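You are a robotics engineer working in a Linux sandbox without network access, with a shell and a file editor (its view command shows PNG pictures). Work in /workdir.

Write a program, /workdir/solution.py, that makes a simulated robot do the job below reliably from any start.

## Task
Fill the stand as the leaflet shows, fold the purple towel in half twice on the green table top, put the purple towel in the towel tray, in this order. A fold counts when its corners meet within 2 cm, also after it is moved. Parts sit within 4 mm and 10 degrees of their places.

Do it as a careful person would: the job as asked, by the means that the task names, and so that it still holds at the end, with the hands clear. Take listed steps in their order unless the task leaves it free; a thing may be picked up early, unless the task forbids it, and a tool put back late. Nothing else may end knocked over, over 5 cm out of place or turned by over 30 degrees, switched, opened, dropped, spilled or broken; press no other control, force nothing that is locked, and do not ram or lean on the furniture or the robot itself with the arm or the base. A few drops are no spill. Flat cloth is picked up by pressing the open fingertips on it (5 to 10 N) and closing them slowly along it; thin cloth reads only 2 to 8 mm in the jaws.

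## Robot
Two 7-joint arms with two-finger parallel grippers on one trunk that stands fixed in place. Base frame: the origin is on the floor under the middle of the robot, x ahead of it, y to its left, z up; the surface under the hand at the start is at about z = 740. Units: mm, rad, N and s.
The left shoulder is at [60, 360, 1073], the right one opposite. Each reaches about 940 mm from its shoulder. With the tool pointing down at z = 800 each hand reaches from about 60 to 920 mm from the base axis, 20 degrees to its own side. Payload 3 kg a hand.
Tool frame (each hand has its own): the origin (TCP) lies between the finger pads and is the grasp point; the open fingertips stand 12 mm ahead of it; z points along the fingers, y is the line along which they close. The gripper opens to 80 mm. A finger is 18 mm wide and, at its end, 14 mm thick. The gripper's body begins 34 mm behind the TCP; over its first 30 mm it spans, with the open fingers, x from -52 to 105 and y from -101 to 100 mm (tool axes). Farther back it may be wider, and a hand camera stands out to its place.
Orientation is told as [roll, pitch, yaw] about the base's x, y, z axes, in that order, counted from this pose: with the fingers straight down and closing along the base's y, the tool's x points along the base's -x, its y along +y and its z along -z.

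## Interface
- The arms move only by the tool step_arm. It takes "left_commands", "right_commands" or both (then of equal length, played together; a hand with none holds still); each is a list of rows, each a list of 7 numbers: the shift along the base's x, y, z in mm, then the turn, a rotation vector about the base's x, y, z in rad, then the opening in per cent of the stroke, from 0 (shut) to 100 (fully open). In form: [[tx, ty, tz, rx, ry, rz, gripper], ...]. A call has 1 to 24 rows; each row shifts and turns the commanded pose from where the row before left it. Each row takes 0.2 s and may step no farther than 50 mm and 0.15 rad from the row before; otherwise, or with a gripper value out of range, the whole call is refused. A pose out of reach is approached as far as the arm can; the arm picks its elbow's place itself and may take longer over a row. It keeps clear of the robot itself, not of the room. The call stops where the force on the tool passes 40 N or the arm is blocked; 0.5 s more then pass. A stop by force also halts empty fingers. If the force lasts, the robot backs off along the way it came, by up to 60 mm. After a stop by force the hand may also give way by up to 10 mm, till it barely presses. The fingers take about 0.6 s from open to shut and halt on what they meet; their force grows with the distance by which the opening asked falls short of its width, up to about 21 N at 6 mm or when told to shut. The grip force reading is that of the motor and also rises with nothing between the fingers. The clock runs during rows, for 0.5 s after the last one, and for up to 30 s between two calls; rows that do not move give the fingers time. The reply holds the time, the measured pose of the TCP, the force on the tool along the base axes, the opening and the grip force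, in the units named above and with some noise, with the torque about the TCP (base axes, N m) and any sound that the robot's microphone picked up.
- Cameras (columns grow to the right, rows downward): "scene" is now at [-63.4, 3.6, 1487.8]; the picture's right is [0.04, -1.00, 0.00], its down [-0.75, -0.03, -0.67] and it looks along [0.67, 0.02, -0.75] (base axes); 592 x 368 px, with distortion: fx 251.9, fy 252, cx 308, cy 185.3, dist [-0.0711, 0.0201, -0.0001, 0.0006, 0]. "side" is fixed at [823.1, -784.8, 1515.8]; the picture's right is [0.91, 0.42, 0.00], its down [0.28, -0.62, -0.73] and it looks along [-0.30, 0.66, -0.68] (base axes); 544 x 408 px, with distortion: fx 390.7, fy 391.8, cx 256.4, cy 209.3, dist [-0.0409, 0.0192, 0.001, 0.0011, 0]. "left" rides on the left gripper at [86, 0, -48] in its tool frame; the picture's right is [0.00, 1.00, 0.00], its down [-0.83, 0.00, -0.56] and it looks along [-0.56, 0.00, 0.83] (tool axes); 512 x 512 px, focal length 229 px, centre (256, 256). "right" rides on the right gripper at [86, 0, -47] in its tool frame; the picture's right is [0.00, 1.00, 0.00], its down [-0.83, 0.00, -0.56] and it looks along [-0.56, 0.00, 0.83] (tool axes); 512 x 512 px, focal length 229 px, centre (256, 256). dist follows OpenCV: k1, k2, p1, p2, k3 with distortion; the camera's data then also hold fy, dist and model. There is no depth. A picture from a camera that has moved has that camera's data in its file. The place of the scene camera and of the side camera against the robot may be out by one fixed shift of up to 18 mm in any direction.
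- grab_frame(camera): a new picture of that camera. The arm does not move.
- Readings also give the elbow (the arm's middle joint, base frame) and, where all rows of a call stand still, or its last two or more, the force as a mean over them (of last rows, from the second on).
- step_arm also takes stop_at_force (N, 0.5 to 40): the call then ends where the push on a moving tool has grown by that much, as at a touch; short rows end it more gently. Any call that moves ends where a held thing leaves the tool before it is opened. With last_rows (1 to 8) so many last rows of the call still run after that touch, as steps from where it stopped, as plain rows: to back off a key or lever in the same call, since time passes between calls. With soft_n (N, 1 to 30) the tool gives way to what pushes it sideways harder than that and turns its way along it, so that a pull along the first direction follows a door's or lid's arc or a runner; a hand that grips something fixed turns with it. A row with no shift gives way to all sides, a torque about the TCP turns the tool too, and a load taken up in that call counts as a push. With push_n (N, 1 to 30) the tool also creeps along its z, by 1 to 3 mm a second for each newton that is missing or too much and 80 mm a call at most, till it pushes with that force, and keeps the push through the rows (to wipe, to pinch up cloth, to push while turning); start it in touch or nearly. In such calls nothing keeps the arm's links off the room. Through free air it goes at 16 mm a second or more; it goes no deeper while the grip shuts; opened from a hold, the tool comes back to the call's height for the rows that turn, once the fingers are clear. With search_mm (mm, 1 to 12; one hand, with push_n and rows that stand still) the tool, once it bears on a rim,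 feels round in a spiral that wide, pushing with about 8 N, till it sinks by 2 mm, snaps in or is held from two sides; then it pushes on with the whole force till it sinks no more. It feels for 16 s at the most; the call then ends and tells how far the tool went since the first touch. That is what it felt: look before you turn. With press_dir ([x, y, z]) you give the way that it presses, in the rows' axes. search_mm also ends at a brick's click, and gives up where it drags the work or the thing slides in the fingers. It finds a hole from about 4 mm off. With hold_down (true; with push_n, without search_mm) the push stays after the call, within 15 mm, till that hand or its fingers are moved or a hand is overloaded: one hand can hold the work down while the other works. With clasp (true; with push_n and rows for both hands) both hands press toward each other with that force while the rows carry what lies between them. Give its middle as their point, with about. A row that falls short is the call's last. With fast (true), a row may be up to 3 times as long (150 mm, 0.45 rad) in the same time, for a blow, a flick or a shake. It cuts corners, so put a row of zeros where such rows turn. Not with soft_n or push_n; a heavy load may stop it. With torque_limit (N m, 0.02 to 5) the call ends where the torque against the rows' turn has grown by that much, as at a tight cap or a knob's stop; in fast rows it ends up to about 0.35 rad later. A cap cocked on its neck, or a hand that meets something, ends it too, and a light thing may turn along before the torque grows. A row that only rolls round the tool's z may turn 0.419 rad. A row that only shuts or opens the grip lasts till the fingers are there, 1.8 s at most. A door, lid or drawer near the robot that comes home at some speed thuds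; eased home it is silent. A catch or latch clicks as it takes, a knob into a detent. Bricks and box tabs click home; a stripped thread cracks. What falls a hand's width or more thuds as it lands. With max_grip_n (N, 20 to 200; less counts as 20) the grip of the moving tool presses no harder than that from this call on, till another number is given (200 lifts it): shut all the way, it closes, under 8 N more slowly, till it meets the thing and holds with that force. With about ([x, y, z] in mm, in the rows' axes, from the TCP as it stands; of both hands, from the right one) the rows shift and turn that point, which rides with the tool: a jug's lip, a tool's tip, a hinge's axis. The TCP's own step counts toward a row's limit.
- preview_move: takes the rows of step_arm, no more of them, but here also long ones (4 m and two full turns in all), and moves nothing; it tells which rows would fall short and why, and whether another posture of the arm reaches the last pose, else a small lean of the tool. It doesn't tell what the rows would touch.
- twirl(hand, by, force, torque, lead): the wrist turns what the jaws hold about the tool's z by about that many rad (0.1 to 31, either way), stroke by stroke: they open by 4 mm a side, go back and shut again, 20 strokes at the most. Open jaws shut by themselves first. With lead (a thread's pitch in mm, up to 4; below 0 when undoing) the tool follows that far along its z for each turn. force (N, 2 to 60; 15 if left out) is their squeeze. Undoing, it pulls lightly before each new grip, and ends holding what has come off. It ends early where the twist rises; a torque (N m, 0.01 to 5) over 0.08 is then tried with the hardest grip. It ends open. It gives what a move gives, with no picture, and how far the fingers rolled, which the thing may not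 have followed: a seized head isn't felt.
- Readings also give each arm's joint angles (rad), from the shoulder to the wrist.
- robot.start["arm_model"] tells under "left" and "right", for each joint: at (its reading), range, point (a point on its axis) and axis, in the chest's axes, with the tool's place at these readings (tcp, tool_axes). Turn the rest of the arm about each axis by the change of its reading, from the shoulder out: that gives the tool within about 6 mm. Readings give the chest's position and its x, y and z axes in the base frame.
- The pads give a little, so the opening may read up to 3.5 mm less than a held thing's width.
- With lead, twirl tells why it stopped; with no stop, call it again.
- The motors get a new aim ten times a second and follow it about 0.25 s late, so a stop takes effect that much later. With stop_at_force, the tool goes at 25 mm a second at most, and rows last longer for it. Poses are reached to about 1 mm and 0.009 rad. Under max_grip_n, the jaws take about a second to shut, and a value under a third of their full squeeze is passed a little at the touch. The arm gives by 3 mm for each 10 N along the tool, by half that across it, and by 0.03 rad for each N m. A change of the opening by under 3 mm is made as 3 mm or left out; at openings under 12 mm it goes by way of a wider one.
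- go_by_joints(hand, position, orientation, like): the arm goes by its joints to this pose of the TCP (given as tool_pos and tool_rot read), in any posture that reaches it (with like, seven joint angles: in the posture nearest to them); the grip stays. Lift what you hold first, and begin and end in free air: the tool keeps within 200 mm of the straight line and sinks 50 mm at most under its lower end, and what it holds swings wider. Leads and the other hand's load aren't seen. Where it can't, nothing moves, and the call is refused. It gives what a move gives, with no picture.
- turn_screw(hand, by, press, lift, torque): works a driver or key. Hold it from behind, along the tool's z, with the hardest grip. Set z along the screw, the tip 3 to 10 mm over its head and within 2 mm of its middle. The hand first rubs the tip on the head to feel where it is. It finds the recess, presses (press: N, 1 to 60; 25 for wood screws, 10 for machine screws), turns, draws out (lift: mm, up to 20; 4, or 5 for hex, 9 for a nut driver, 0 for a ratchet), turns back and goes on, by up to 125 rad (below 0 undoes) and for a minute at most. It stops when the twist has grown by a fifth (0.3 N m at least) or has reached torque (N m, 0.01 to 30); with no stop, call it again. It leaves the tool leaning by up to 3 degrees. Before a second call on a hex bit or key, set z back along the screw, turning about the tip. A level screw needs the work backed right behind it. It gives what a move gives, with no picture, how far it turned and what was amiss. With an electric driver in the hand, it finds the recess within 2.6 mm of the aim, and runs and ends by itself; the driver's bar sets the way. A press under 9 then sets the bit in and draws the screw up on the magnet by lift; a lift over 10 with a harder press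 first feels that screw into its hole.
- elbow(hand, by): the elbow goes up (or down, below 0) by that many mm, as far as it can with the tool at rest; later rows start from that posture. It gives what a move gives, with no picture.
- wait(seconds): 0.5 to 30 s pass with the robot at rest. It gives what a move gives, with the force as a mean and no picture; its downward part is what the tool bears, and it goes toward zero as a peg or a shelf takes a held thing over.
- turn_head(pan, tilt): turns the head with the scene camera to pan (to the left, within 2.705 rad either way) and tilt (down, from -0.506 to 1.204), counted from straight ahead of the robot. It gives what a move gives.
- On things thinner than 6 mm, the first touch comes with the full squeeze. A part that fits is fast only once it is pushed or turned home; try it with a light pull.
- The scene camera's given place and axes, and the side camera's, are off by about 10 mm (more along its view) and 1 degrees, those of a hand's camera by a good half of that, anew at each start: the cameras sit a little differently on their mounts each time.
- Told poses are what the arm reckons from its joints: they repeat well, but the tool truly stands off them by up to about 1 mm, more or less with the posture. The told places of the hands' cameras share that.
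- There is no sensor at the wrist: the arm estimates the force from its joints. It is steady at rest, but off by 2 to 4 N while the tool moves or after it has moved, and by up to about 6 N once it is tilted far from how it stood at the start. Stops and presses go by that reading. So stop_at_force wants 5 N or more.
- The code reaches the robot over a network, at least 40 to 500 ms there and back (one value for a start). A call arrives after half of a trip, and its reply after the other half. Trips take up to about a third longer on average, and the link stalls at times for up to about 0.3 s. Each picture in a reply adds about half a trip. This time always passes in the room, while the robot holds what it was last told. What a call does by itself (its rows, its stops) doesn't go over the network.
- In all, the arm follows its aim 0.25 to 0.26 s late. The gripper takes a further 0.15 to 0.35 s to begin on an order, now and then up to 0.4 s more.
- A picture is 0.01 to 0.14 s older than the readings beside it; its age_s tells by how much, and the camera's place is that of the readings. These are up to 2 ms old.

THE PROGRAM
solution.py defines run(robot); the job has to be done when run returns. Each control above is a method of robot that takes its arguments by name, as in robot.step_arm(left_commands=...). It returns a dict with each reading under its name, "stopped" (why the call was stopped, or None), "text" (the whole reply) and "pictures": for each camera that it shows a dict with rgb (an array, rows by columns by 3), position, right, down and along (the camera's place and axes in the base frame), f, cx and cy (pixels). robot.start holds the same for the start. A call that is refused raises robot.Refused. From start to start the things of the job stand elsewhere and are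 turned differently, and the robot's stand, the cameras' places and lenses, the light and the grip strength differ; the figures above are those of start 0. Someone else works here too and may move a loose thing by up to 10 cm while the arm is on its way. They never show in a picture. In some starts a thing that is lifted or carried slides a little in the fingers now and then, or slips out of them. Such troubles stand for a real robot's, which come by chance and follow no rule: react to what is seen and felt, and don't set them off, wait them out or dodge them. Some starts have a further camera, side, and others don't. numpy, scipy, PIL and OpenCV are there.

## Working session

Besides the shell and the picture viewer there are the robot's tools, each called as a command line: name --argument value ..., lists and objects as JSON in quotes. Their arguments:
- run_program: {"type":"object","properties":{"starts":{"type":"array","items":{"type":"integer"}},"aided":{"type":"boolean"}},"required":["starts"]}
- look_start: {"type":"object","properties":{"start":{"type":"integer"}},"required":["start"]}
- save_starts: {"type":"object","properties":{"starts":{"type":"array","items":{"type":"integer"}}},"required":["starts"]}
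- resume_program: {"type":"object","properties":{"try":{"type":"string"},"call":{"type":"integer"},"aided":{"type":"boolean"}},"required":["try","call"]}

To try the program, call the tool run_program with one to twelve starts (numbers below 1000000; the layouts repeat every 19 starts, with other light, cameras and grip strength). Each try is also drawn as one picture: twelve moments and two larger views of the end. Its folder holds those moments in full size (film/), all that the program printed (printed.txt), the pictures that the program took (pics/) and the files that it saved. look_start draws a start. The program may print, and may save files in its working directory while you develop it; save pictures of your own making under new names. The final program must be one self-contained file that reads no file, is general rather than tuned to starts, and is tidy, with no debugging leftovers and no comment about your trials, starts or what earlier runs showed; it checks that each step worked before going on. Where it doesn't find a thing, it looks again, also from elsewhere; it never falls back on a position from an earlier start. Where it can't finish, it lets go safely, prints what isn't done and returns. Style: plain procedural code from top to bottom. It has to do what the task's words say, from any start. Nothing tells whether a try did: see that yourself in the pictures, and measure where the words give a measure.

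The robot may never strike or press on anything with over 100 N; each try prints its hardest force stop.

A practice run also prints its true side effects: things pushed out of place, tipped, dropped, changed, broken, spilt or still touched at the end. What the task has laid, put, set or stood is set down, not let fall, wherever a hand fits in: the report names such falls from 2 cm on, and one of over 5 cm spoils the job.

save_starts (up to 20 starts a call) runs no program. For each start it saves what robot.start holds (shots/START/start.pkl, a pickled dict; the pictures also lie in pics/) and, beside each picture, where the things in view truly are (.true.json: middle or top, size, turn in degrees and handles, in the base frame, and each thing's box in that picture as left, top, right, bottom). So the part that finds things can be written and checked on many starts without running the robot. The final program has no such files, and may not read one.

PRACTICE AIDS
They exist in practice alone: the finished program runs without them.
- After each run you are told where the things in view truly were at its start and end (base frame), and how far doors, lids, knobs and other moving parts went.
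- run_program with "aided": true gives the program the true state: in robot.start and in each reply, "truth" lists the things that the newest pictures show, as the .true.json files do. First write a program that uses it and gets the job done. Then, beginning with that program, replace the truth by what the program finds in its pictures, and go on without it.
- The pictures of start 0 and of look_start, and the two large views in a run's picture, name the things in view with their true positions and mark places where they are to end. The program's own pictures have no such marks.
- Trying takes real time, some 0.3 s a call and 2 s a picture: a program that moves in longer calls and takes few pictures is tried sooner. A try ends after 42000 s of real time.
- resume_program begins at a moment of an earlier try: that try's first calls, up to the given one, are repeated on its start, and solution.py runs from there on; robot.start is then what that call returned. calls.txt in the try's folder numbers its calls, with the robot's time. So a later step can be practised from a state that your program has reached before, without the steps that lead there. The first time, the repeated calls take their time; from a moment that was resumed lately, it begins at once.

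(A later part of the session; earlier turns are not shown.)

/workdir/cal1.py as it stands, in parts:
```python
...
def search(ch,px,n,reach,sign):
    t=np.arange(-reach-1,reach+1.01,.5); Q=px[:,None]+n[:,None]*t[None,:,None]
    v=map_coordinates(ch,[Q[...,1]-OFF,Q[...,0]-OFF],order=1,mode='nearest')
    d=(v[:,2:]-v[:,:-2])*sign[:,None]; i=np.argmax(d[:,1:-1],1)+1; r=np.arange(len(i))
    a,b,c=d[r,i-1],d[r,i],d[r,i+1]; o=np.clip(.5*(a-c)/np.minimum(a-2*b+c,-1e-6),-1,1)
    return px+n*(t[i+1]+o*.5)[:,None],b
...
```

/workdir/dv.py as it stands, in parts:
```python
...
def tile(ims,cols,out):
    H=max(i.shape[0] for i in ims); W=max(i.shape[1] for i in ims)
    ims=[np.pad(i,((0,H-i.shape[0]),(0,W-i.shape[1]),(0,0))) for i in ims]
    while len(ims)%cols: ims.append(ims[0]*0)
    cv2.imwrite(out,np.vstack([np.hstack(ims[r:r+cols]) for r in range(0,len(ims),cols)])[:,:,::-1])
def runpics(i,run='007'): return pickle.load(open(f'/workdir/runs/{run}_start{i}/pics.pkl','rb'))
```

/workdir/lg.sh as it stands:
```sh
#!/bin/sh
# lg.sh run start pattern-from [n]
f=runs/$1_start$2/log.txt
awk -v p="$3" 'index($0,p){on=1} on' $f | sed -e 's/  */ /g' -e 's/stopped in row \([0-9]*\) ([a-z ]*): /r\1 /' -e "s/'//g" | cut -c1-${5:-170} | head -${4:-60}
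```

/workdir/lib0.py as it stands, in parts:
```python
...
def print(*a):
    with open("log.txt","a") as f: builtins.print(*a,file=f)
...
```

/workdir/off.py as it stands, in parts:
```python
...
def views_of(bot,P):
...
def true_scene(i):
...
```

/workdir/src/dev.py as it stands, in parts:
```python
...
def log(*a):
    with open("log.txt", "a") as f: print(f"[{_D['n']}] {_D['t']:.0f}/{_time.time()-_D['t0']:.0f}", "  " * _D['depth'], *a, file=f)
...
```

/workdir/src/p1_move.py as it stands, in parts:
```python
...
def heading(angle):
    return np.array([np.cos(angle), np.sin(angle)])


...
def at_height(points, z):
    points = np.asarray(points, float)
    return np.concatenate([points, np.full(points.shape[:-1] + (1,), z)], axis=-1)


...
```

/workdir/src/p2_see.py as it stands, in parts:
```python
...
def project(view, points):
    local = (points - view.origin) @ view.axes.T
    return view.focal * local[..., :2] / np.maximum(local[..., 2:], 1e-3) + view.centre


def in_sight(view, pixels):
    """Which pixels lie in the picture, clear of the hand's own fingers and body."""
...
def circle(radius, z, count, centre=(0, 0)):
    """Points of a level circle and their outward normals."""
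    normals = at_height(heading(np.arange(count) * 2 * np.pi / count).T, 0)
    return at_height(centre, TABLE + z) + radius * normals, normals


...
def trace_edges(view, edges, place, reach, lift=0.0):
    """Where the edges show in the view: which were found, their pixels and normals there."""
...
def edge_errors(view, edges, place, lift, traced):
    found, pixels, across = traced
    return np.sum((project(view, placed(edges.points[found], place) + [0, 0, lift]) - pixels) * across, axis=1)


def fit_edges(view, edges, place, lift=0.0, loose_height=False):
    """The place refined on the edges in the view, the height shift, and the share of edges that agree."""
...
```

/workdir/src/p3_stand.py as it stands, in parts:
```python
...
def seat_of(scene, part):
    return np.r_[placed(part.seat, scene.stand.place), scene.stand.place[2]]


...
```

```bash
cd /workdir && tail -32 runs/009_start1/log.txt | sed -e 's/  */ /g' | cut -c1-220
```

```text
[54] 106/348 = find ([269.42 146.7 1.16] 0.66) 0.0s
[54] 106/348 err beaker [-322.3 -278.2] 80.0 z [746.0, 821.0] tilt 0
[54] 106/348 < inspect_part False
[55] 110/357 . 12 l [340.2, 479.7, 1129.8] [-0. 0.14 0. ] F[0.6, -0.1, 0.2] g79.9 r [340.1, -479.2, 1130.2] [-0. 0.15 0.01] F[-0.5, -0.6, 0.1] g79.9 
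[56] 110/360 pic 26 left
[57] 110/363 pic 27 right
[58] 113/369 . 7 l [480.0, 299.1, 1129.7] [-0. 0.15 0. ] F[0.4, 0.3, 0.5] g79.9 r [480.3, -300.6, 1130.4] [ 0. 0.15 -0.01] F[-1.0, -2.5, -1.3] g79.9 
[59] 113/371 pic 28 left
[60] 113/373 pic 29 right
[61] 117/380 . 7 l [640.2, 201.0, 1130.5] [-0. 0.15 0. ] F[-0.4, 0.8, 0.3] g79.9 r [639.8, -199.6, 1129.5] [0. 0.15 0. ] F[-0.9, -2.6, -1.9] g79.9 
[62] 117/383 pic 30 left
[63] 117/386 pic 31 right
[63] 117/386 = find ([334.25 211.75 0. ] 0.55) 0.3s
[63] 117/386 = find ([332. 217.75 0. ] 0.31) 0.3s
[63] 117/387 = find ([263.38 144.62 0. ] 0.50) 0.3s
[63] 117/387 = find ([546.88 169.19 0. ] 0.28) 0.3s
[63] 117/387 = find ([258.5 307.38 0. ] 1.00) 0.2s
[64] 124/399 . 12 r [360.0, -540.5, 1090.5] [-0.01 0. 0. ] F[-0.6, 0.9, -0.2] g79.9 
[64] 124/399 > inspect_part beaker
[65] 126/407 . 9 l [419.9, 211.8, 902.3] [ 0.01 -0. -0.01] F[-0.4, 0.1, 0.1] g79.9 
[66] 126/409 pic 32 left
[66] 126/409 = find ([313.25 227.88 0. ] 0.61) 0.0s
[66] 126/409 = fit_edges ([313.25 227.88 0. ] 0.00 0.00) 0.0s
[66] 126/409 = find ([316.02 210.1 -0.51] 0.72) 0.0s
[67] 128/412 . 1 l [402.2, 210.6, 902.6] [ 0.01 -0. 0. ] F[-0.2, -0.3, -0.3] g79.9 
[68] 128/414 pic 33 left
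[68] 128/414 = find ([349.4 210.47 0. ] 0.57) 0.0s
[68] 128/414 = fit_edges ([349.4 210.47 0. ] 0.00 0.00) 0.0s
[68] 128/414 = find ([327.22 208.55 -1.55] 0.69) 0.0s
[68] 128/414 err beaker [-257.78 -207.45] -8.9 z [746.0, 821.0] tilt 0
[68] 128/414 < inspect_part True
[68] 128/414 mount {'left': array([ 1.11, -2.5 , 3.67, 7.97, 0.53, 0.37]), 'right': array([-0.24, 4.72, -0.8 , -3.24, 2.07, 10. ])}
```

```bash
cd /workdir && ./lg.sh 009 1 "> insert_part" 32 200; echo; ./lg.sh 009 13 "> insert_part" 32 200
```

```text
[34] 72/231 > insert_part {aim=seat pick=[437.32 190.54 796. -0.79 0. 0. ] put=[585.97 414.49 802. -0.68 0. 0. ] place=[585.97 414.49 -0.68] grip=(0.00 0.00 0.00 56.00) width=51.00 worth=23.79}
[35] 75/242 . 11 l [560.2, 414.7, 891.5] [-0.68 -0. 0. ] F[-0.4, 0.0, -1.5] g51.3 
[36] 75/246 pic 18 left
[36] 75/246 = fit_edges ([527.73 440.13 -1.99] -0.00 0.84) 0.0s
[36] 75/246 err stand [ 0.73 -0.87] -0.2 z [740.0, 762.0] tilt 0
[37] 78/255 . 6 l [585.8, 413.2, 835.0] [-0.68 -0. 0. ] F[-0.1, 0.0, -0.1] g51.3 
[38] 79/259 . 1 l [585.5, 414.5, 834.9] [-0.68 -0. 0. ] F[1.1, 0.4, 0.1] g51.3 
[39] 82/273 . 11 {stop_at_force: 6} l [586.0, 414.3, 801.3] [-0.69 0. -0. ] F[-1.5, -0.2, 1.8] g51.3 
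[39] 82/273 < insert_part True
[40] 84/281 . 2 l [585.0, 414.3, 801.4] [-0.69 0. -0. ] F[-0.9, -0.6, 1.1] g59.2 
[41] 86/286 . 5 l [585.5, 414.4, 874.5] [-0.69 0. -0. ] F[0.2, 0.2, -0.4] g59.2 
[41] 86/286 > inspect_part beaker
[42] 88/290 . 3 l [652.4, 359.6, 907.7] [-0.69 0.01 -0. ] F[-0.6, -0.7, -0.1] g79.9 
[43] 88/292 pic 19 left
[43] 88/292 = find ([585.07 414.66 0. ] 1.00) 0.0s
[43] 88/292 = fit_edges ([584.9 414.74 -0. ] 6.00 0.60) 0.0s
[43] 88/292 err beaker [ 0.67 -1.86] -34.2 z [746.0, 821.0] tilt 0
[43] 88/292 < inspect_part False
[43] 88/292 > inspect_part beaker
[44] 89/296 . 1 l [652.0, 359.6, 902.6] [-0.69 -0. 0. ] F[-0.5, 0.1, 0.2] g79.9 
[45] 89/298 pic 20 left
[45] 89/298 = find ([584.19 414.14 0. ] 1.00) 0.0s
[45] 89/298 = fit_edges ([585.31 416.01 0.01] 0.00 0.35) 0.1s
[45] 89/298 = find ([595. 411.73 -1.45] 0.63) 0.1s
[45] 89/298 err beaker [ 0.67 -1.86] -34.2 z [746.0, 821.0] tilt 0
[45] 89/298 < inspect_part False
[46] 93/307 . 10 l [379.5, 329.4, 1129.7] [0. 0.14 0. ] F[0.1, -0.5, 0.6] g79.9 r [379.8, -330.1, 1129.4] [ 0.01 0.15 -0. ] F[0.9, -0.3, -1.8] g79.9 
[47] 93/310 pic 21 left
[48] 93/313 pic 22 right
[49] 97/320 . 7 l [560.1, 209.7, 1130.2] [-0. 0.15 -0. ] F[-0.9, 1.2, 0.6] g79.9 r [559.7, -209.5, 1130.1] [-0. 0.15 -0. ] F[-0.8, -1.5, -0.5] g79.9 
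[50] 97/322 pic 23 left
[51] 97/324 pic 24 right

[48] 84/280 > insert_part {aim=seat pick=[564.69 141.06 796. -1.31 0. 0. ] put=[532.66 321.45 802. -0.89 0. 0. ] place=[532.66 321.45 5.39] grip=(0.00 0.00 0.00 56.00) width=51.00 worth=23.93}
[49] 86/290 . 9 l [564.4, 353.4, 891.8] [-0.89 -0. 0.01] F[1.0, -1.5, 1.1] g51.0 
[50] 86/291 pic 25 left
[50] 86/291 = fit_edges ([539.43 384.01 3.03] 0.00 0.92) 0.0s
[50] 86/291 err stand [-0.57 -0.99] 0.7 z [740.0, 762.0] tilt 0
[51] 89/300 . 7 l [532.2, 320.0, 835.3] [-0.89 0. 0. ] F[0.6, -0.3, 2.6] g51.0 
[52] 90/303 . 1 l [532.5, 321.3, 835.0] [-0.9 0. 0. ] F[0.6, -1.3, 2.4] g51.0 
[53] 93/316 . 11 {stop_at_force: 6} l [533.0, 320.8, 802.0] [-0.89 -0.01 0. ] F[0.9, -0.5, 3.6] g51.0 STOP r11 the force on the tool changed by as much as was asked; the commanded pose now lies on the
[53] 93/316 < insert_part True
[54] 94/320 . 2 l [533.0, 320.8, 802.0] [-0.89 -0.01 0. ] F[0.9, -0.4, 3.6] g59.0 
[55] 96/325 . 5 l [532.3, 320.5, 875.7] [-0.89 -0.01 0. ] F[0.6, 0.0, -0.1] g59.0 
[55] 96/325 > inspect_part beaker
[56] 97/329 . 3 l [586.9, 254.5, 906.6] [-0.89 0. -0. ] F[0.1, 1.5, 0.8] g80.0 
[57] 97/330 pic 26 left
[57] 97/331 = find ([530.78 320.88 0. ] 1.00) 0.0s
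[57] 97/331 = fit_edges ([530.97 320.95 0. ] 6.00 0.50) 0.0s
[57] 97/331 err beaker [ 0.51 -1.12] 76.7 z [746.0, 821.0] tilt 0
[57] 97/331 < inspect_part False
[57] 97/331 > inspect_part beaker
[58] 99/333 . 1 l [586.8, 253.4, 903.3] [-0.89 0. 0. ] F[0.5, 1.3, 1.8] g80.0 
[59] 99/335 pic 27 left
[59] 99/335 = find ([529.41 322.32 0. ] 1.00) 0.0s
[59] 99/335 = fit_edges ([532.43 320.77 0.01] 0.00 0.25) 0.1s
[59] 99/335 = find ([535.62 313.12 0.96] 0.66) 0.1s
[59] 99/335 err beaker [ 0.51 -1.12] 76.7 z [746.0, 821.0] tilt 0
[59] 99/335 < inspect_part False
[60] 102/343 . 10 l [379.9, 329.9, 1130.1] [-0. 0.15 -0. ] F[1.2, -0.2, -0.1] g80.0 r [379.8, -330.2, 1129.2] [-0. 0.15 -0. ] F[-1.5, -0.3, -1.4] g80.0 
[61] 102/345 pic 28 left
[62] 102/347 pic 29 right
[63] 105/353 . 7 l [560.3, 210.2, 1130.1] [-0. 0.15 0. ] F[-1.7, -1.5, 1.7] g80.0 r [560.2, -209.6, 1130.7] [-0. 0.15 0. ] F[-1.8, 1.1, -1.1] g80.0 
[64] 105/354 pic 30 left
[65] 105/356 pic 31 right
```

```bash
cd /workdir && cat > t4.py <<'E'
from off import *
ims=[]
for i,n in ((1,19),(13,26)):
    bot,scene=true_scene(i); P=runpics(i,'009'); v=views_of(bot,[P[n]])[0]
    b=scene.parts[0]; b.seated=True; b.place=seat_of(scene,b)
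    pl,_,ag=fit_edges(v,b.upright.edges,b.place,6); print(pl,ag)
    f,px,ac=trace_edges(v,b.upright.edges,pl,2,6); e=edge_errors(v,b.upright.edges,pl,6,(f,px,ac)); print(f.astype(int),e)
    c=project(v,at_height(pl[:2],821)).astype(int)
    im=cv2.resize(P[n]['pic']['rgb'][max(c[1]-70,0):c[1]+70,c[0]-70:c[0]+70],None,fx=4,fy=4,interpolation=cv2.INTER_CUBIC)
    for p in px: cv2.circle(im,tuple(((p-[c[0]-70,max(c[1]-70,0)]+.5)*4).astype(int)),2,(255,0,0),-1)
    ims.append(im)
tile(ims,2,'v/a.png')
E
python3 t4.py
```

```text
[584.9 414.7  -2. ] 0.5833333333333334
[1 1 1 1 1 1 1 1 1 1 1 1 1 1 1 1 1 1 1 1 1 1 1 1 1 1 1 1 1 1 1 1 1 1 1 1 1 1 1 1 1 1 1 1 1 1 1 1 1 1 1 1 1 1 1 1 1 1 1 1 1 1 1 1 1 1 1 1 1 1 1 1] [-0.   0.   0.1  0.1  0.1  0.1  0.1  0.1  0.1  0.2  0.2  0.2  0.3  0.1 -0.   0.4  0.1  0.2  0.1  0.1  0.   0.1  0.2  0.   0.2 -0.1  0.3  0.1  0.3  0.   0.3  0.4  0.1
  0.1  0.3  0.1 -0.9 -0.8 -0.8 -0.6 -0.6 -0.9 -0.5 -1.  -0.9 -0.8 -0.8 -1.  -0.7 -0.6 -0.6 -0.8 -0.9 -0.9 -0.9 -1.  -1.1 -0.9 -1.1 -1.1 -1.4 -1.  -1.  -1.  -1.1 -1.1
 -0.8 -0.9 -1.  -0.9 -0.7 -1. ]
[531. 321.   3.] 0.5138888888888888
[1 1 1 1 1 1 1 1 1 1 1 1 1 1 1 1 1 1 1 1 1 1 1 1 1 1 1 1 1 1 1 1 1 1 1 1 1 1 1 1 1 1 1 1 1 1 1 1 1 1 1 1 1 1 1 1 1 1 1 1 1 1 1 1 1 1 0 0 0 0 0 1] [-0.1 -0.  -0.  -0.  -0.4 -0.   0.   0.  -0.1 -0.3 -0.1 -0.2 -0.  -0.  -0.  -0.3 -0.3 -0.1 -0.1  0.  -0.3 -0.3  0.  -0.3  0.  -0.  -0.   0.  -0.  -0.1 -0.4 -0.3 -0.1
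 -0.3 -0.3 -0.  -1.2 -1.1 -1.1 -1.  -0.7 -1.1 -0.9 -1.  -0.7 -0.9 -0.9 -1.2 -1.1 -0.9 -0.7 -1.1 -0.8 -1.  -1.2 -1.  -1.1 -0.7 -1.  -0.9 -1.1 -1.2 -1.  -1.2 -1.4 -1.5
 -1.3]
```

View /workdir/v/a.png

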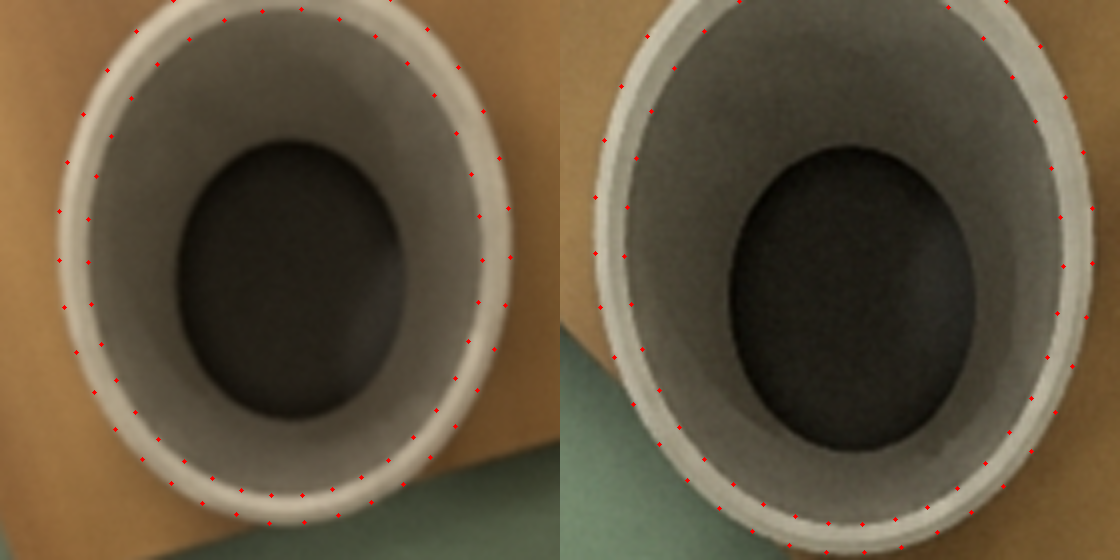

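```bash
cd /workdir && cat > tw.py <<'E'
# tw.py run start [first last]: top views of the towel at each see_towel
from off import *
import re
run,i=sys.argv[1],int(sys.argv[2]); a,b=(int(sys.argv[3]),int(sys.argv[4])) if len(sys.argv)>4 else (0,12)
P=runpics(i,run); L=open(f'runs/{run}_start{i}/log.txt').read().split('\n')
bot,scene=true_scene(i%19); ims=[]; last=[]
for l in L:
    m=re.search(r' pic (\d+) ',l)
    if m: last.append(int(m.group(1)))
    if 'TOWEL' in l:
        C=np.array(eval(l[l.index('[['):l.index(']]')+2])); V=views_of(bot,[P[k] for k in last[-2:]]); c=C[:,:2].mean(0)*0+(560,-20); res=1.5
        parts=[]
        for k,v in zip(last[-2:],V):
            u,w=np.meshgrid(np.arange(440),np.arange(300)); X=np.dstack([c[0]-(w-150)*res,c[1]-(u-220)*res,u*0+744.])
            px=project(v,X).astype(np.float32); im=cv2.remap(P[k]['pic']['rgb'],px,None,cv2.INTER_LINEAR); parts.append((im,in_sight(v,px),X))
        use=(parts[0][1]&((X[...,1]>C[:,1].mean())|~parts[1][1]))[...,None]; im=np.where(use,parts[0][0],parts[1][0]).copy()
        im=np.clip(im*1.25,0,255).astype(np.uint8)
        to=lambda p:(int(220-(p[1]-c[1])/res),int(150-(p[0]-c[0])/res))
        for k,p in enumerate(C): cv2.circle(im,to(p),2,(255,255,0),-1); cv2.putText(im,str(k),to(p),0,.5,(255,255,0))
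        cv2.putText(im,l.split()[0],(4,14),0,.5,(255,255,255)); ims.append(im); last=[]
    m=re.search(r'> pinch +\{(.*)\}',l)
    if m and ims:
        for g in re.findall(r'\[([^\]]*)\]',m.group(1)):
            p=np.array(g.split(),float); d=heading(p[3]+np.pi/2)*23
            cv2.line(ims[-1],to(p[:2]-d),to(p[:2]+d),(255,0,0),2)
tile(ims[a:b],3,'v/a.png')
E
python3 tw.py 009 2
```

```text
(no output)
```

View /workdir/v/a.png

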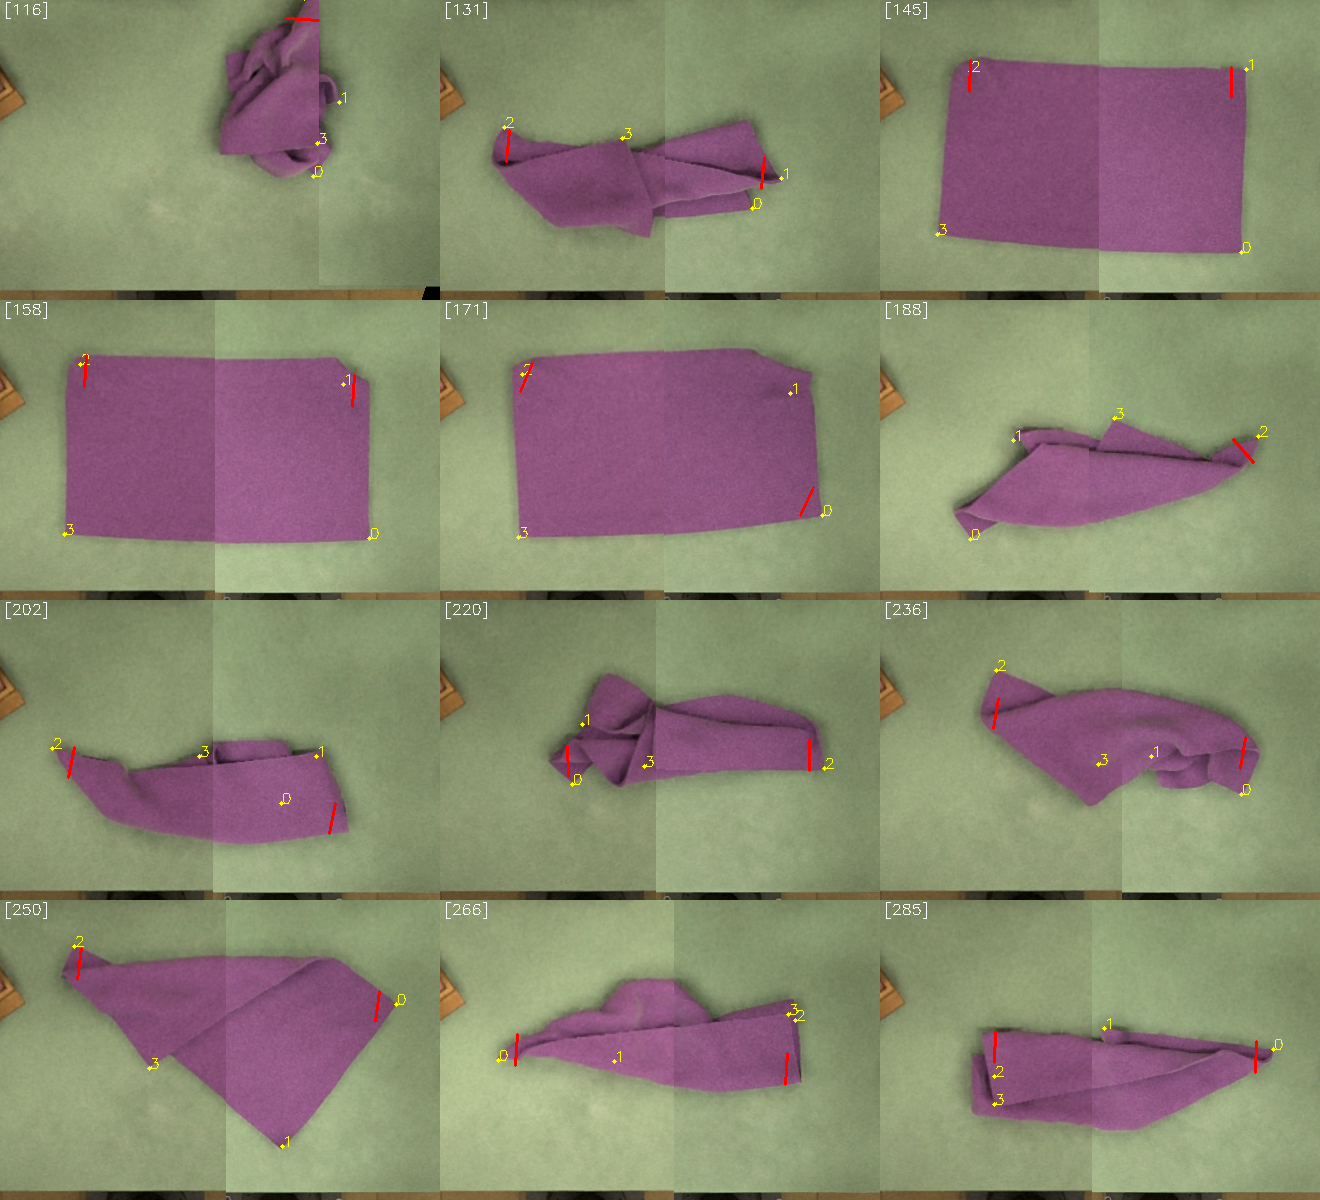

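```bash
cd /workdir && python3 tw.py 009 0 && cp v/a.png v/b.png && python3 tw.py 009 10
```

```text
(no output)
```

View /workdir/v/b.png

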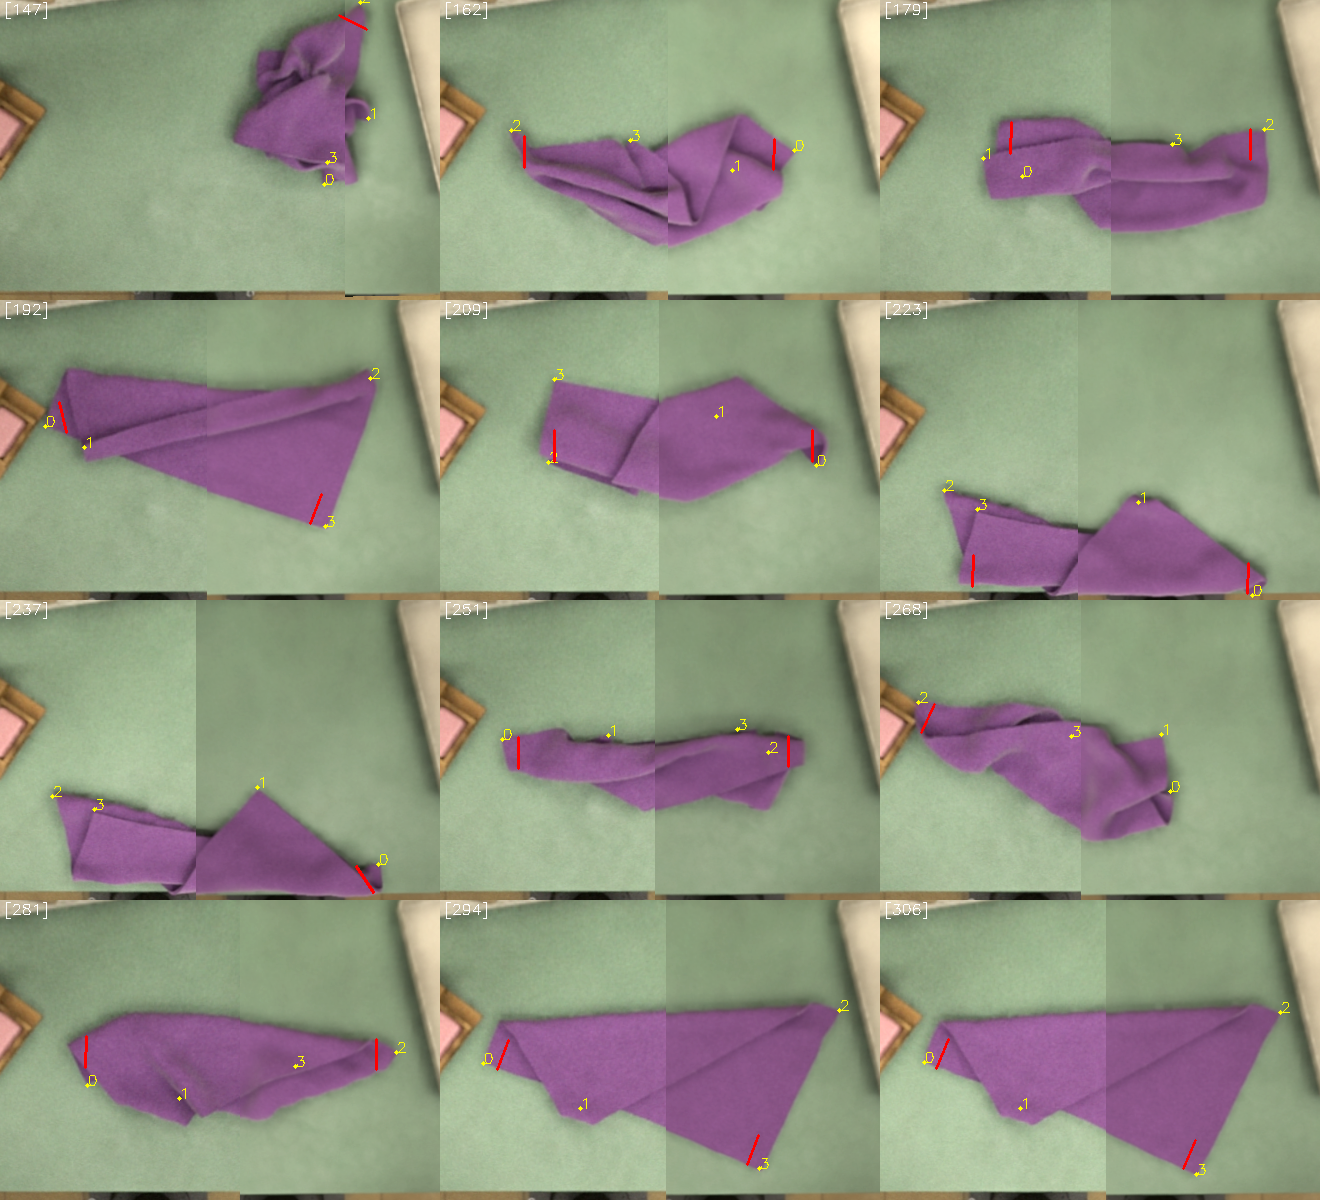

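View /workdir/v/a.png

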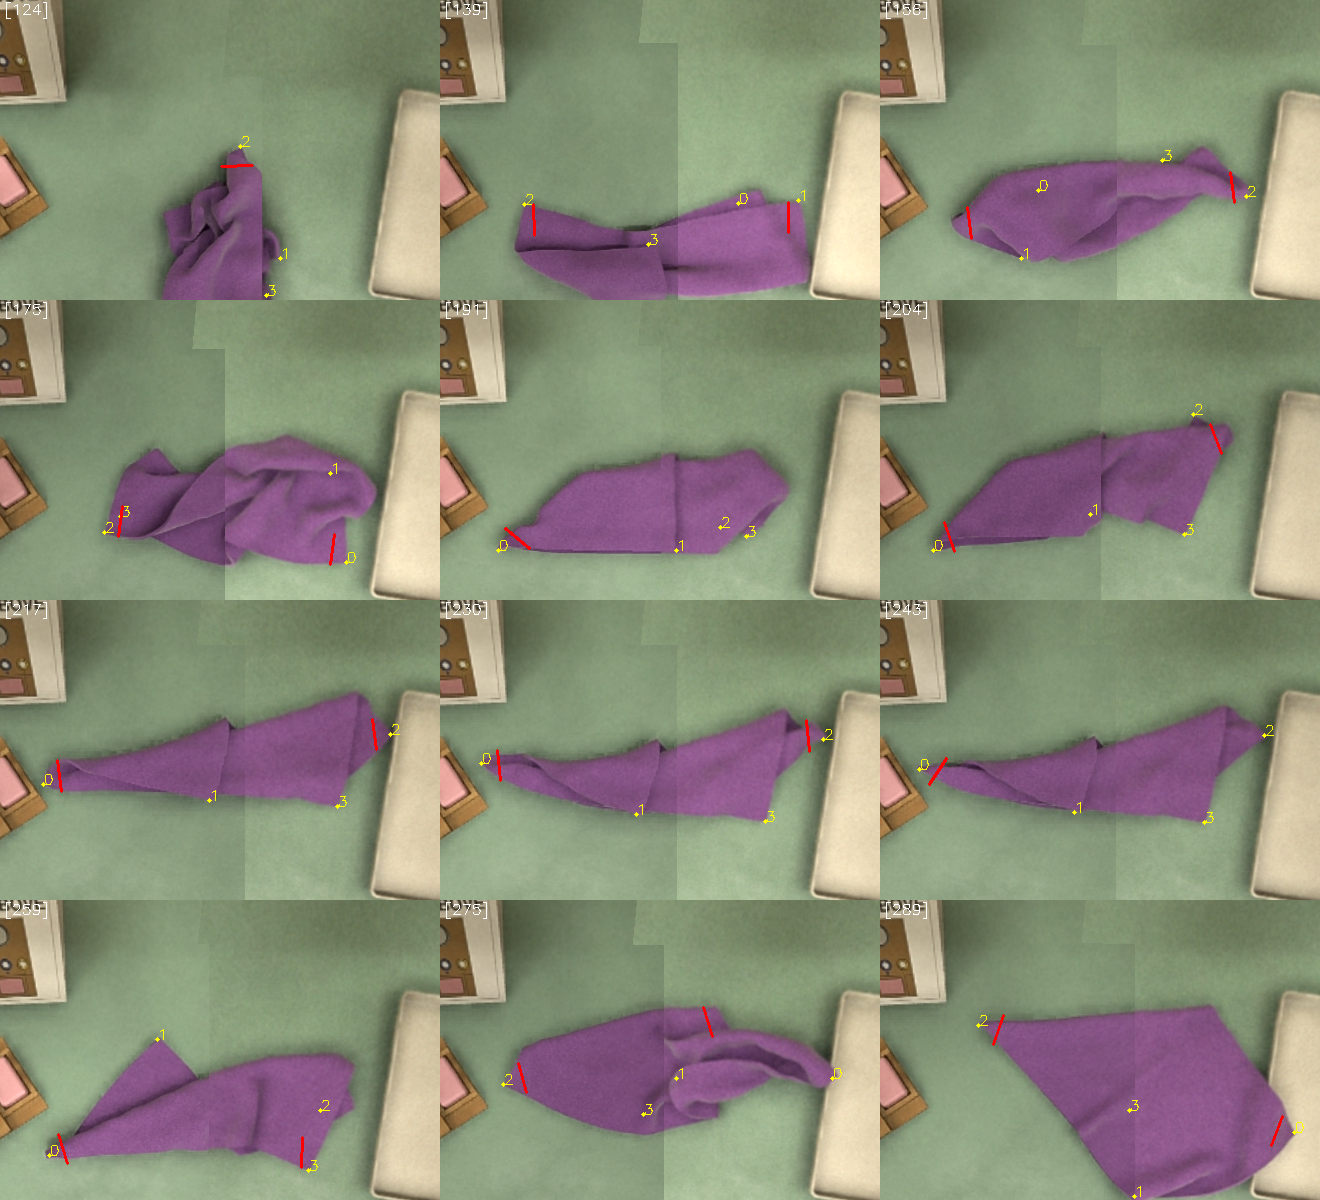

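```bash
cd /workdir && cat > ev.py <<'E'
import sys,re
run=sys.argv[1]
for i in sys.argv[2:]:
    L=open(f'runs/{run}_start{i}/log.txt').read().split('\n'); on=False; out=''
    for k,l in enumerate(L):
        if '> spread_towel' in l: on=True
        if not on: continue
        g=' '.join(re.findall(r' g([\d.]+)',L[k-1]))
        if 'TOWEL' in l: out+='\n'+l.split()[0]+' open '+l.split('open')[1].split()[0]
        if '< pinch' in l: out+=f' pinch {l.split()[-1]} g({g}) z({" ".join(re.findall(r"[lr] .[-0-9.]+, [-0-9.]+, ([0-9.]+)",L[k-1]))})'
        if '> stretch' in l: out+=f' hung g({g})'
        if '< stretch' in l: out+=f' span {l.split()[-1]} g({g})'
        if '< lay_by' in l: out+=f' {l.split()[3][7:]}:{l.split()[-1][0]} g({g})'
        if 'STOP' in l: out+=' <'+re.sub(r'stopped in row \d+ ','',l.split('STOP ')[1])[:46]+'>'
    print('start',i,out)
E
python3 ev.py 009 0 2 7 10
```

```text
start 0 
[147] open 0.27 pinch True g(6.1) z(754.9) tip:N g(6.1)
[162] open 0.39 pinch False g(4.8 0.0) z(757.8 759.2) tip:N g(4.5)
[179] open 0.41 <(left hand): the held thing left the tool; the> pinch True g(6.1 10.6) z(761.4 756.3) hung g(2.6 10.2) span 405.80 g(2.6 10.2) edge:T g(2.6 10.6)
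[192] open 0.58 pinch True g(4.5 3.5) z(755.6 755.6) <(right hand): the held thing left the tool; th> edge:F g(4.5 0.0) tip:N g(4.2)
[209] open 0.44 <(left hand): the held thing left the tool; the> pinch True g(11.2 8.3) z(762.8 757.3) hung g(7.0 5.1) <(right hand): the force on the tool changed by> span 435.30 g(6.7 5.1) edge:T g(7.0 5.1)
[223] open 0.39 pinch True g(7.0 6.4) z(759.2 755.0) hung g(6.7 6.4) <(right hand): the force on the tool changed by> span 427.40 g(6.7 6.1) edge:T g(6.7 6.1)
[237] open 0.39 pinch True g(4.5) z(759.7) tip:N g(4.5)
[251] open 0.31 pinch False g(0.0 10.2) z(758.2 761.8) tip:N g(8.0)
[268] open 0.38 pinch True g(4.5) z(756.3) tip:N g(4.5)
[281] open 0.45 pinch True g(3.2 4.8) z(758.9 756.7) hung g(3.2 4.5) span 454.50 g(3.2 4.5) edge:T g(3.2 4.5)
[294] open 0.64 <(right hand): the held thing left the tool; th> pinch True g(3.8 4.5) z(756.1 756.5) hung g(0.0 0.0) span 405.90 g(0.0 0.0) edge:F g()
[306] open 0.65 pinch False g(0.0 3.8) z(756.8 755.7) tip:N g(3.2)
start 2 
[116] open 0.26 pinch True g(7.2) z(761.6) tip:N g(7.0)
[131] open 0.39 pinch True g(2.6 4.9) z(756.8 757.0) hung g(2.6 4.1) <(right hand): the force on the tool changed by> span 403.80 g(2.6 3.8) edge:T g(2.6 3.8)
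[145] open 0.98 pinch True g(6.1 2.9) z(755.9 757.3) hung g(5.8 2.9) span 405.20 g(5.8 2.9) edge:T g(5.8 2.9)
[158] open 0.98 pinch True g(7.2 4.3) z(757.2 759.2) hung g(5.8 4.3) span 404.70 g(5.8 4.3) edge:T g(5.8 4.3)
[171] open 0.96 pinch False g(4.6 1.2) z(755.9 756.9) tip:N g(4.3)
[188] open 0.36 pinch True g(6.4) z(756.1) tip:N g(6.1)
[202] open 0.38 <(left hand): the held thing left the tool; the> pinch True g(15.1 13.3) z(757.3 761.7) hung g(3.2 0.0) span 455.30 g(3.2 0.0) edge:F g() tip:N g(3.5)
[220] open 0.35 pinch False g(5.2 0.0) z(759.6 758.0) tip:N g(5.2)
[236] open 0.42 pinch True g(4.6 4.6) z(756.6 759.1) hung g(4.6 2.0) <(right hand): the force on the tool changed by> span 433.10 g(4.6 2.0) edge:T g(4.9 2.0)
[250] open 0.66 pinch False g(0.0 4.1) z(760.1 757.0) tip:N g(3.8)
[266] open 0.39 <(right hand): the held thing left the tool; th> pinch True g(11.9 8.1) z(755.4 760.6) hung g(10.1 0.0) span 454.40 g(10.1 0.0) edge:F g() tip:N g(9.9)
[285] open 0.41 pinch True g(7.5 4.1) z(761.8 757.5) hung g(7.2 4.1) <(left hand): the force on the tool changed by > span 430.70 g(7.2 3.8) edge:T g(7.0 3.8)
start 7 
[120] open 0.27 pinch True g(7.4) z(762.8) tip:N g(6.5)
[133] open 0.42 pinch True g(6.2) z(756.4) tip:N g(3.7)
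[147] open 0.41 pinch True g(3.7 4.7) z(761.4 761.4) hung g(3.7 4.0) span 455.10 g(3.7 4.0) edge:T g(3.7 4.0)
[161] open 0.57 pinch True g(5.3) z(757.0) tip:N g(5.6)
[174] open 0.39 pinch True g(7.8) z(762.1) <(right hand): the force on the tool passed its> tip:N g(6.8)
[187] open 0.36 <(right hand): the force on the tool passed its> pinch True g(3.7 5.9) z(776.4 779.9) hung g(3.4 5.3) <(right hand): the force on the tool changed by> span 416.40 g(3.4 5.3) edge:T g(3.1 5.3)
[202] open 0.42 pinch True g(4.3 6.5) z(762.3 757.5) hung g(4.0 5.9) span 453.10 g(4.0 5.9) <(left hand): the force on the tool passed its > edge:F g(4.0 5.9) tip:N g(2.8)
[221] open 0.47 pinch True g(5.0 3.1) z(764.3 756.8) hung g(4.7 3.1) span 404.20 g(4.7 3.1) <(left hand): the force on the tool passed its > edge:F g(5.0 3.1) tip:N g(5.0)
[241] open 0.37 pinch False g(0.3 7.8) z(761.6 761.0) tip:N g(4.3)
[258] open 0.39 pinch False g(0.0) z(761.1)
[269] open 0.4 pinch False g(0.0) z(760.8)
[280] open 0.4 pinch False g(0.0) z(760.4)
start 10 
[124] open 0.26 pinch True g(3.4) z(758.7) tip:N g(2.8)
[139] open 0.42 pinch False g(3.4 0.0) z(756.2 757.2) tip:N g(3.4)
[156] open 0.36 pinch True g(5.3 6.2) z(759.6 755.1) hung g(5.0 6.2) span 452.16 g(5.0 5.9) <(right hand): the force on the tool passed its> edge:F g(5.0 5.9) tip:N g(5.0)
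[175] open 0.45 pinch False g(0.0 4.2) z(758.0 757.1) tip:N g(4.2)
[191] open 0.37 pinch True g(4.5) z(758.0) tip:N g(4.2)
[204] open 0.4 pinch True g(3.1 8.4) z(758.4 761.2) hung g(2.8 8.1) span 453.90 g(2.8 8.1) edge:T g(2.8 8.1)
[217] open 0.38 pinch True g(3.6 3.9) z(756.2 756.0) hung g(3.4 3.9) span 454.91 g(3.4 3.9) edge:T g(3.4 3.9)
[230] open 0.35 pinch True g(5.3 6.2) z(756.1 754.8) hung g(5.0 4.8) span 455.62 g(5.0 4.8) edge:T g(5.0 4.8)
[243] open 0.36 pinch True g(3.6) z(752.2) tip:N g(3.6)
[259] open 0.43 pinch False g(5.6 0.0) z(752.3 757.5) tip:N g(5.0)
[275] open 0.47 <(right hand): the held thing left the tool; th> pinch True g(5.3 5.0) z(756.9 762.3) hung g(3.9 4.2) <(left hand): the force on the tool changed by > span 338.05 g(3.9 4.2) edge:T g(3.9 4.2)
[289] open 0.68 pinch True g(6.4 3.9) z(755.9 759.9) hung g(6.2 3.9) span 454.56 g(6.2 3.9) edge:T g(6.2 4.2)
```

```bash
cd /workdir && for s in 7 10; do grep -B7 "passed its" runs/009_start$s/log.txt | grep -v "pic\|seen\|rect\|TOWEL" | sed -e 's/  */ /g' -e "s/'//g" | cut -c1-260; echo; done
```

```text
[177] 390/2424 . 5 r [453.7, -98.5, 764.6] [-0.56 -0. 0.01] F[0.3, -1.1, 2.5] g32.2 
[178] 392/2453 . 3 {push_n: 7} r [453.5, -98.4, 762.8] [-0.56 -0. 0.01] F[0.9, -1.0, 4.8] g32.2 
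[179] 400/2612 . 7 {push_n: 7} r [453.8, -98.2, 762.1] [-0.56 0. 0.01] F[0.0, -0.6, 6.8] g7.8 
[179] 400/2612 < pinch True
[179] 400/2612 > lay_by_tip right
[179] 400/2613 = choose_mat [484. -50. 0.] 0.6s
[180] 406/2672 . 24 r [483.1, -121.2, 1106.0] [ 0. 0. -0.01] F[0.9, -1.1, -0.4] g6.8 
[181] 410/2709 . 16 r [483.5, 153.2, 781.0] [ 0. 0. -0.01] F[0.6, -1.1, -0.5] g6.8 STOP stopped in row 16 (right hand): the force on the tool passed its limit at 40 N (the readings are from after the stop); the commanded pose is now the m
--
[187] 418/2746 = plan_pairs (({left:[547.54 132.65 755. -2.29 0. 0. ] right:[372.25 -65.72 755. 0.85 0. 0. ]} 455.10)) 0.0s
[187] 418/2746 > pinch {left:[547.54 132.65 755. -2.29 0. 0. ] right:[372.25 -65.72 755. 0.85 0. 0. ]}
[188] 425/2756 . 22 l [548.2, 132.8, 819.2] [-2.29 0. -0. ] F[0.7, -0.2, 0.6] g31.9 r [371.6, -65.5, 819.9] [ 0.84 -0. 0. ] F[-1.8, -0.8, 0.2] g31.9 
[189] 427/2767 . 5 l [549.6, 131.9, 776.1] [-2.29 0.01 0.04] F[-0.4, -0.1, 6.7] g32.2 r [375.6, -62.9, 779.6] [ 0.85 -0.02 0.02] F[1.5, -1.3, 3.3] g31.9 STOP stopped in row 5 (right hand): the force on the tool passed its limit at 42 N (the readings are from a
--
[206] 485/3320 < pinch True
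[206] 485/3320 > lay_by_edge 455.10
[206] 485/3321 = choose_mat [514. -65. 0.] 1.1s
[207] 490/3376 . 17 l [685.8, 121.7, 1017.5] [-1.57 0. 0. ] F[-0.2, 0.6, -0.9] g4.0 r [686.5, -252.4, 1016.3] [1.57 0.01 0.01] F[-1.0, -1.1, -0.6] g5.9 
[207] 490/3376 > stretch [514. -65. 0.] 172.50 1020.00 455.10
[208] 495/3397 . 19 {stop_at_force: 6} l [685.9, 162.3, 1019.3] [-1.58 0. 0. ] F[-0.7, -2.0, -0.6] g4.0 r [686.6, -290.8, 1020.7] [1.57 0. 0. ] F[0.5, 0.3, -1.3] g5.9 
[208] 495/3397 < stretch 453.10
[209] 500/3422 . 20 l [417.0, 159.3, 782.9] [-1.57 -0.01 0.03] F[0.6, -1.0, 3.4] g4.0 r [410.5, -292.2, 765.8] [ 1.57 -0. -0. ] F[0.1, -0.5, -1.5] g5.9 STOP stopped in row 20 (left hand): the force on the tool passed its limit at 51 N (the readings are from af
--
[225] 543/3721 < pinch True
[225] 543/3721 > lay_by_edge 405.00
[225] 543/3721 = choose_mat [454. -35. 0.] 0.5s
[226] 548/3771 . 17 l [280.9, 155.5, 1016.7] [-1.57 0. -0.01] F[0.2, -0.1, 0.0] g4.7 r [280.9, -225.5, 1016.0] [ 1.57 -0. 0.01] F[2.3, -0.2, -1.5] g3.1 
[226] 548/3771 > stretch [454. -35. 0.] -172.50 1020.00 405.00
[227] 550/3787 . 7 {stop_at_force: 6} l [281.3, 167.5, 1020.5] [-1.56 0. -0.01] F[0.1, -1.4, 0.0] g4.7 r [281.1, -236.7, 1020.8] [ 1.56 -0. -0. ] F[0.9, 0.5, -2.2] g3.1 
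[227] 550/3787 < stretch 404.20
[228] 555/3832 . 20 l [559.3, 163.4, 784.3] [-1.58 0.01 0. ] F[-1.6, 0.2, 5.9] g5.0 r [556.1, -238.1, 765.8] [1.58 0. 0. ] F[0.2, -1.3, -2.4] g3.1 STOP stopped in row 20 (left hand): the force on the tool passed its limit at 49 N (the readings are from after t

[160] 288/1529 < pinch True
[160] 288/1529 > lay_by_edge 455.10
[160] 288/1531 = choose_mat [466. -20. 0.17] 1.2s
[161] 292/1600 . 15 l [601.5, 201.1, 1018.5] [-1.4 0. 0. ] F[-1.5, 0.1, 1.4] g5.0 r [667.5, -181.9, 1017.5] [1.75 0.01 0. ] F[-0.6, -0.6, 0.0] g6.2 
[161] 292/1600 > stretch [466. -20. 0.17] 172.50 1020.00 455.10
[162] 296/1651 . 16 {stop_at_force: 6} l [596.1, 232.0, 1019.6] [-1.39 -0. 0. ] F[0.0, -3.2, 0.5] g5.0 r [676.8, -212.9, 1019.5] [ 1.75 -0. -0. ] F[-1.2, 3.7, -2.3] g5.9 
[162] 296/1651 < stretch 452.16
[163] 301/1706 . 20 l [337.3, 186.0, 776.8] [-1.39 0. 0. ] F[0.4, 0.3, -1.1] g5.0 r [417.8, -258.0, 780.6] [ 1.75 -0. -0. ] F[-0.9, 4.0, 3.6] g5.9 STOP stopped in row 20 (right hand): the force on the tool passed its limit at 49 N (the readings are from after 
```

```bash
cd /workdir && python3 tw.py 009 7; ./lg.sh 009 0 "[192] " 18 260
```

```text
[192] 370/1949 pic 53 right
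[192] 370/1949 TOWEL [[595, 242, 743], [564, 183, 776], [667, -246, 743], [445, -178, 743]] open 0.58 top 776.0
[192] 370/1949 seen 69192 [([448, -176], 1.8, 0.2), ([677, -245], 1.5, 2.4), ([676, 212], 1.8, 0.8), ([599, 239], 1.8, 0.4), ([544, 178], 1.8, 3.0)]
[192] 370/1949 rect [580.11 -0.8 -0.09] [152.04 453.6 ] 53.9
[192] 370/1949 = plan_pairs (({left:[608.84 215.24 755. -1.32 0. 0. ] right:[ 471.24 -164.4 755. 1.22 0. 0. ]} 405.00) ({left:[608.84 215.24 755. -1.47 0. 0. ] right:[ 655.29 -231.21 755. 1.67 0. 0. ]} 455.10) ({left:[654.17 198.18 755. -1.57 0. 0. ] right:[ 6
[192] 370/1949 > pinch {left:[608.84 215.24 755. -1.32 0. 0. ] right:[ 471.24 -164.4 755. 1.22 0. 0. ]}
[193] 374/1958 . 14 l [608.4, 215.7, 819.5] [-1.32 -0. 0. ] F[0.7, 0.4, 0.2] g32.0 r [470.9, -164.7, 820.3] [1.23 0.01 0. ] F[-1.8, 2.0, 2.2] g31.7 
[194] 376/1965 . 5 l [608.8, 214.8, 763.2] [-1.32 -0. 0. ] F[1.5, 0.5, 1.4] g32.0 r [471.9, -164.9, 763.0] [ 1.22 -0.01 -0. ] F[-0.1, -0.4, -0.2] g31.7 
[195] 377/1974 . 3 {push_n: 7} l [608.7, 214.8, 758.7] [-1.32 0. 0. ] F[1.2, -0.4, 1.3] g32.0 r [471.3, -164.7, 756.6] [ 1.22 -0.01 -0. ] F[-1.2, -0.8, 3.2] g31.7 
[196] 385/2086 . 7 {push_n: 7} l [609.8, 214.5, 755.6] [-1.32 -0.01 -0. ] F[0.8, -1.9, 7.3] g4.5 r [471.8, -164.3, 755.6] [ 1.22 -0.01 -0.01] F[-2.2, 0.5, 7.1] g3.5 
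[196] 385/2086 < pinch True
[196] 385/2086 > lay_by_edge 405.00
[196] 385/2086 = choose_mat [565. -20. 0.] 0.3s
[197] 387/2113 . 17 l [612.5, 214.4, 803.7] [-1.32 -0. -0.01] F[-0.1, 0.7, 0.2] g4.5 r [479.3, -167.1, 803.9] [ 1.23 -0. 0. ] F[-2.9, 1.3, 0.4] g0.0 STOP r3 the held thing left the tool; the commanded pose is now the measured one
[197] 387/2113 < lay_by_edge False
[197] 387/2113 > release (right)
[198] 388/2132 . 2 r [479.4, -167.0, 804.0] [ 1.23 -0. 0. ] F[-2.7, 1.6, 0.7] g32.0 
[199] 390/2147 . 3 r [478.8, -167.3, 823.6] [ 1.23 -0. 0. ] F[-2.3, 2.0, 0.8] g32.0 
```

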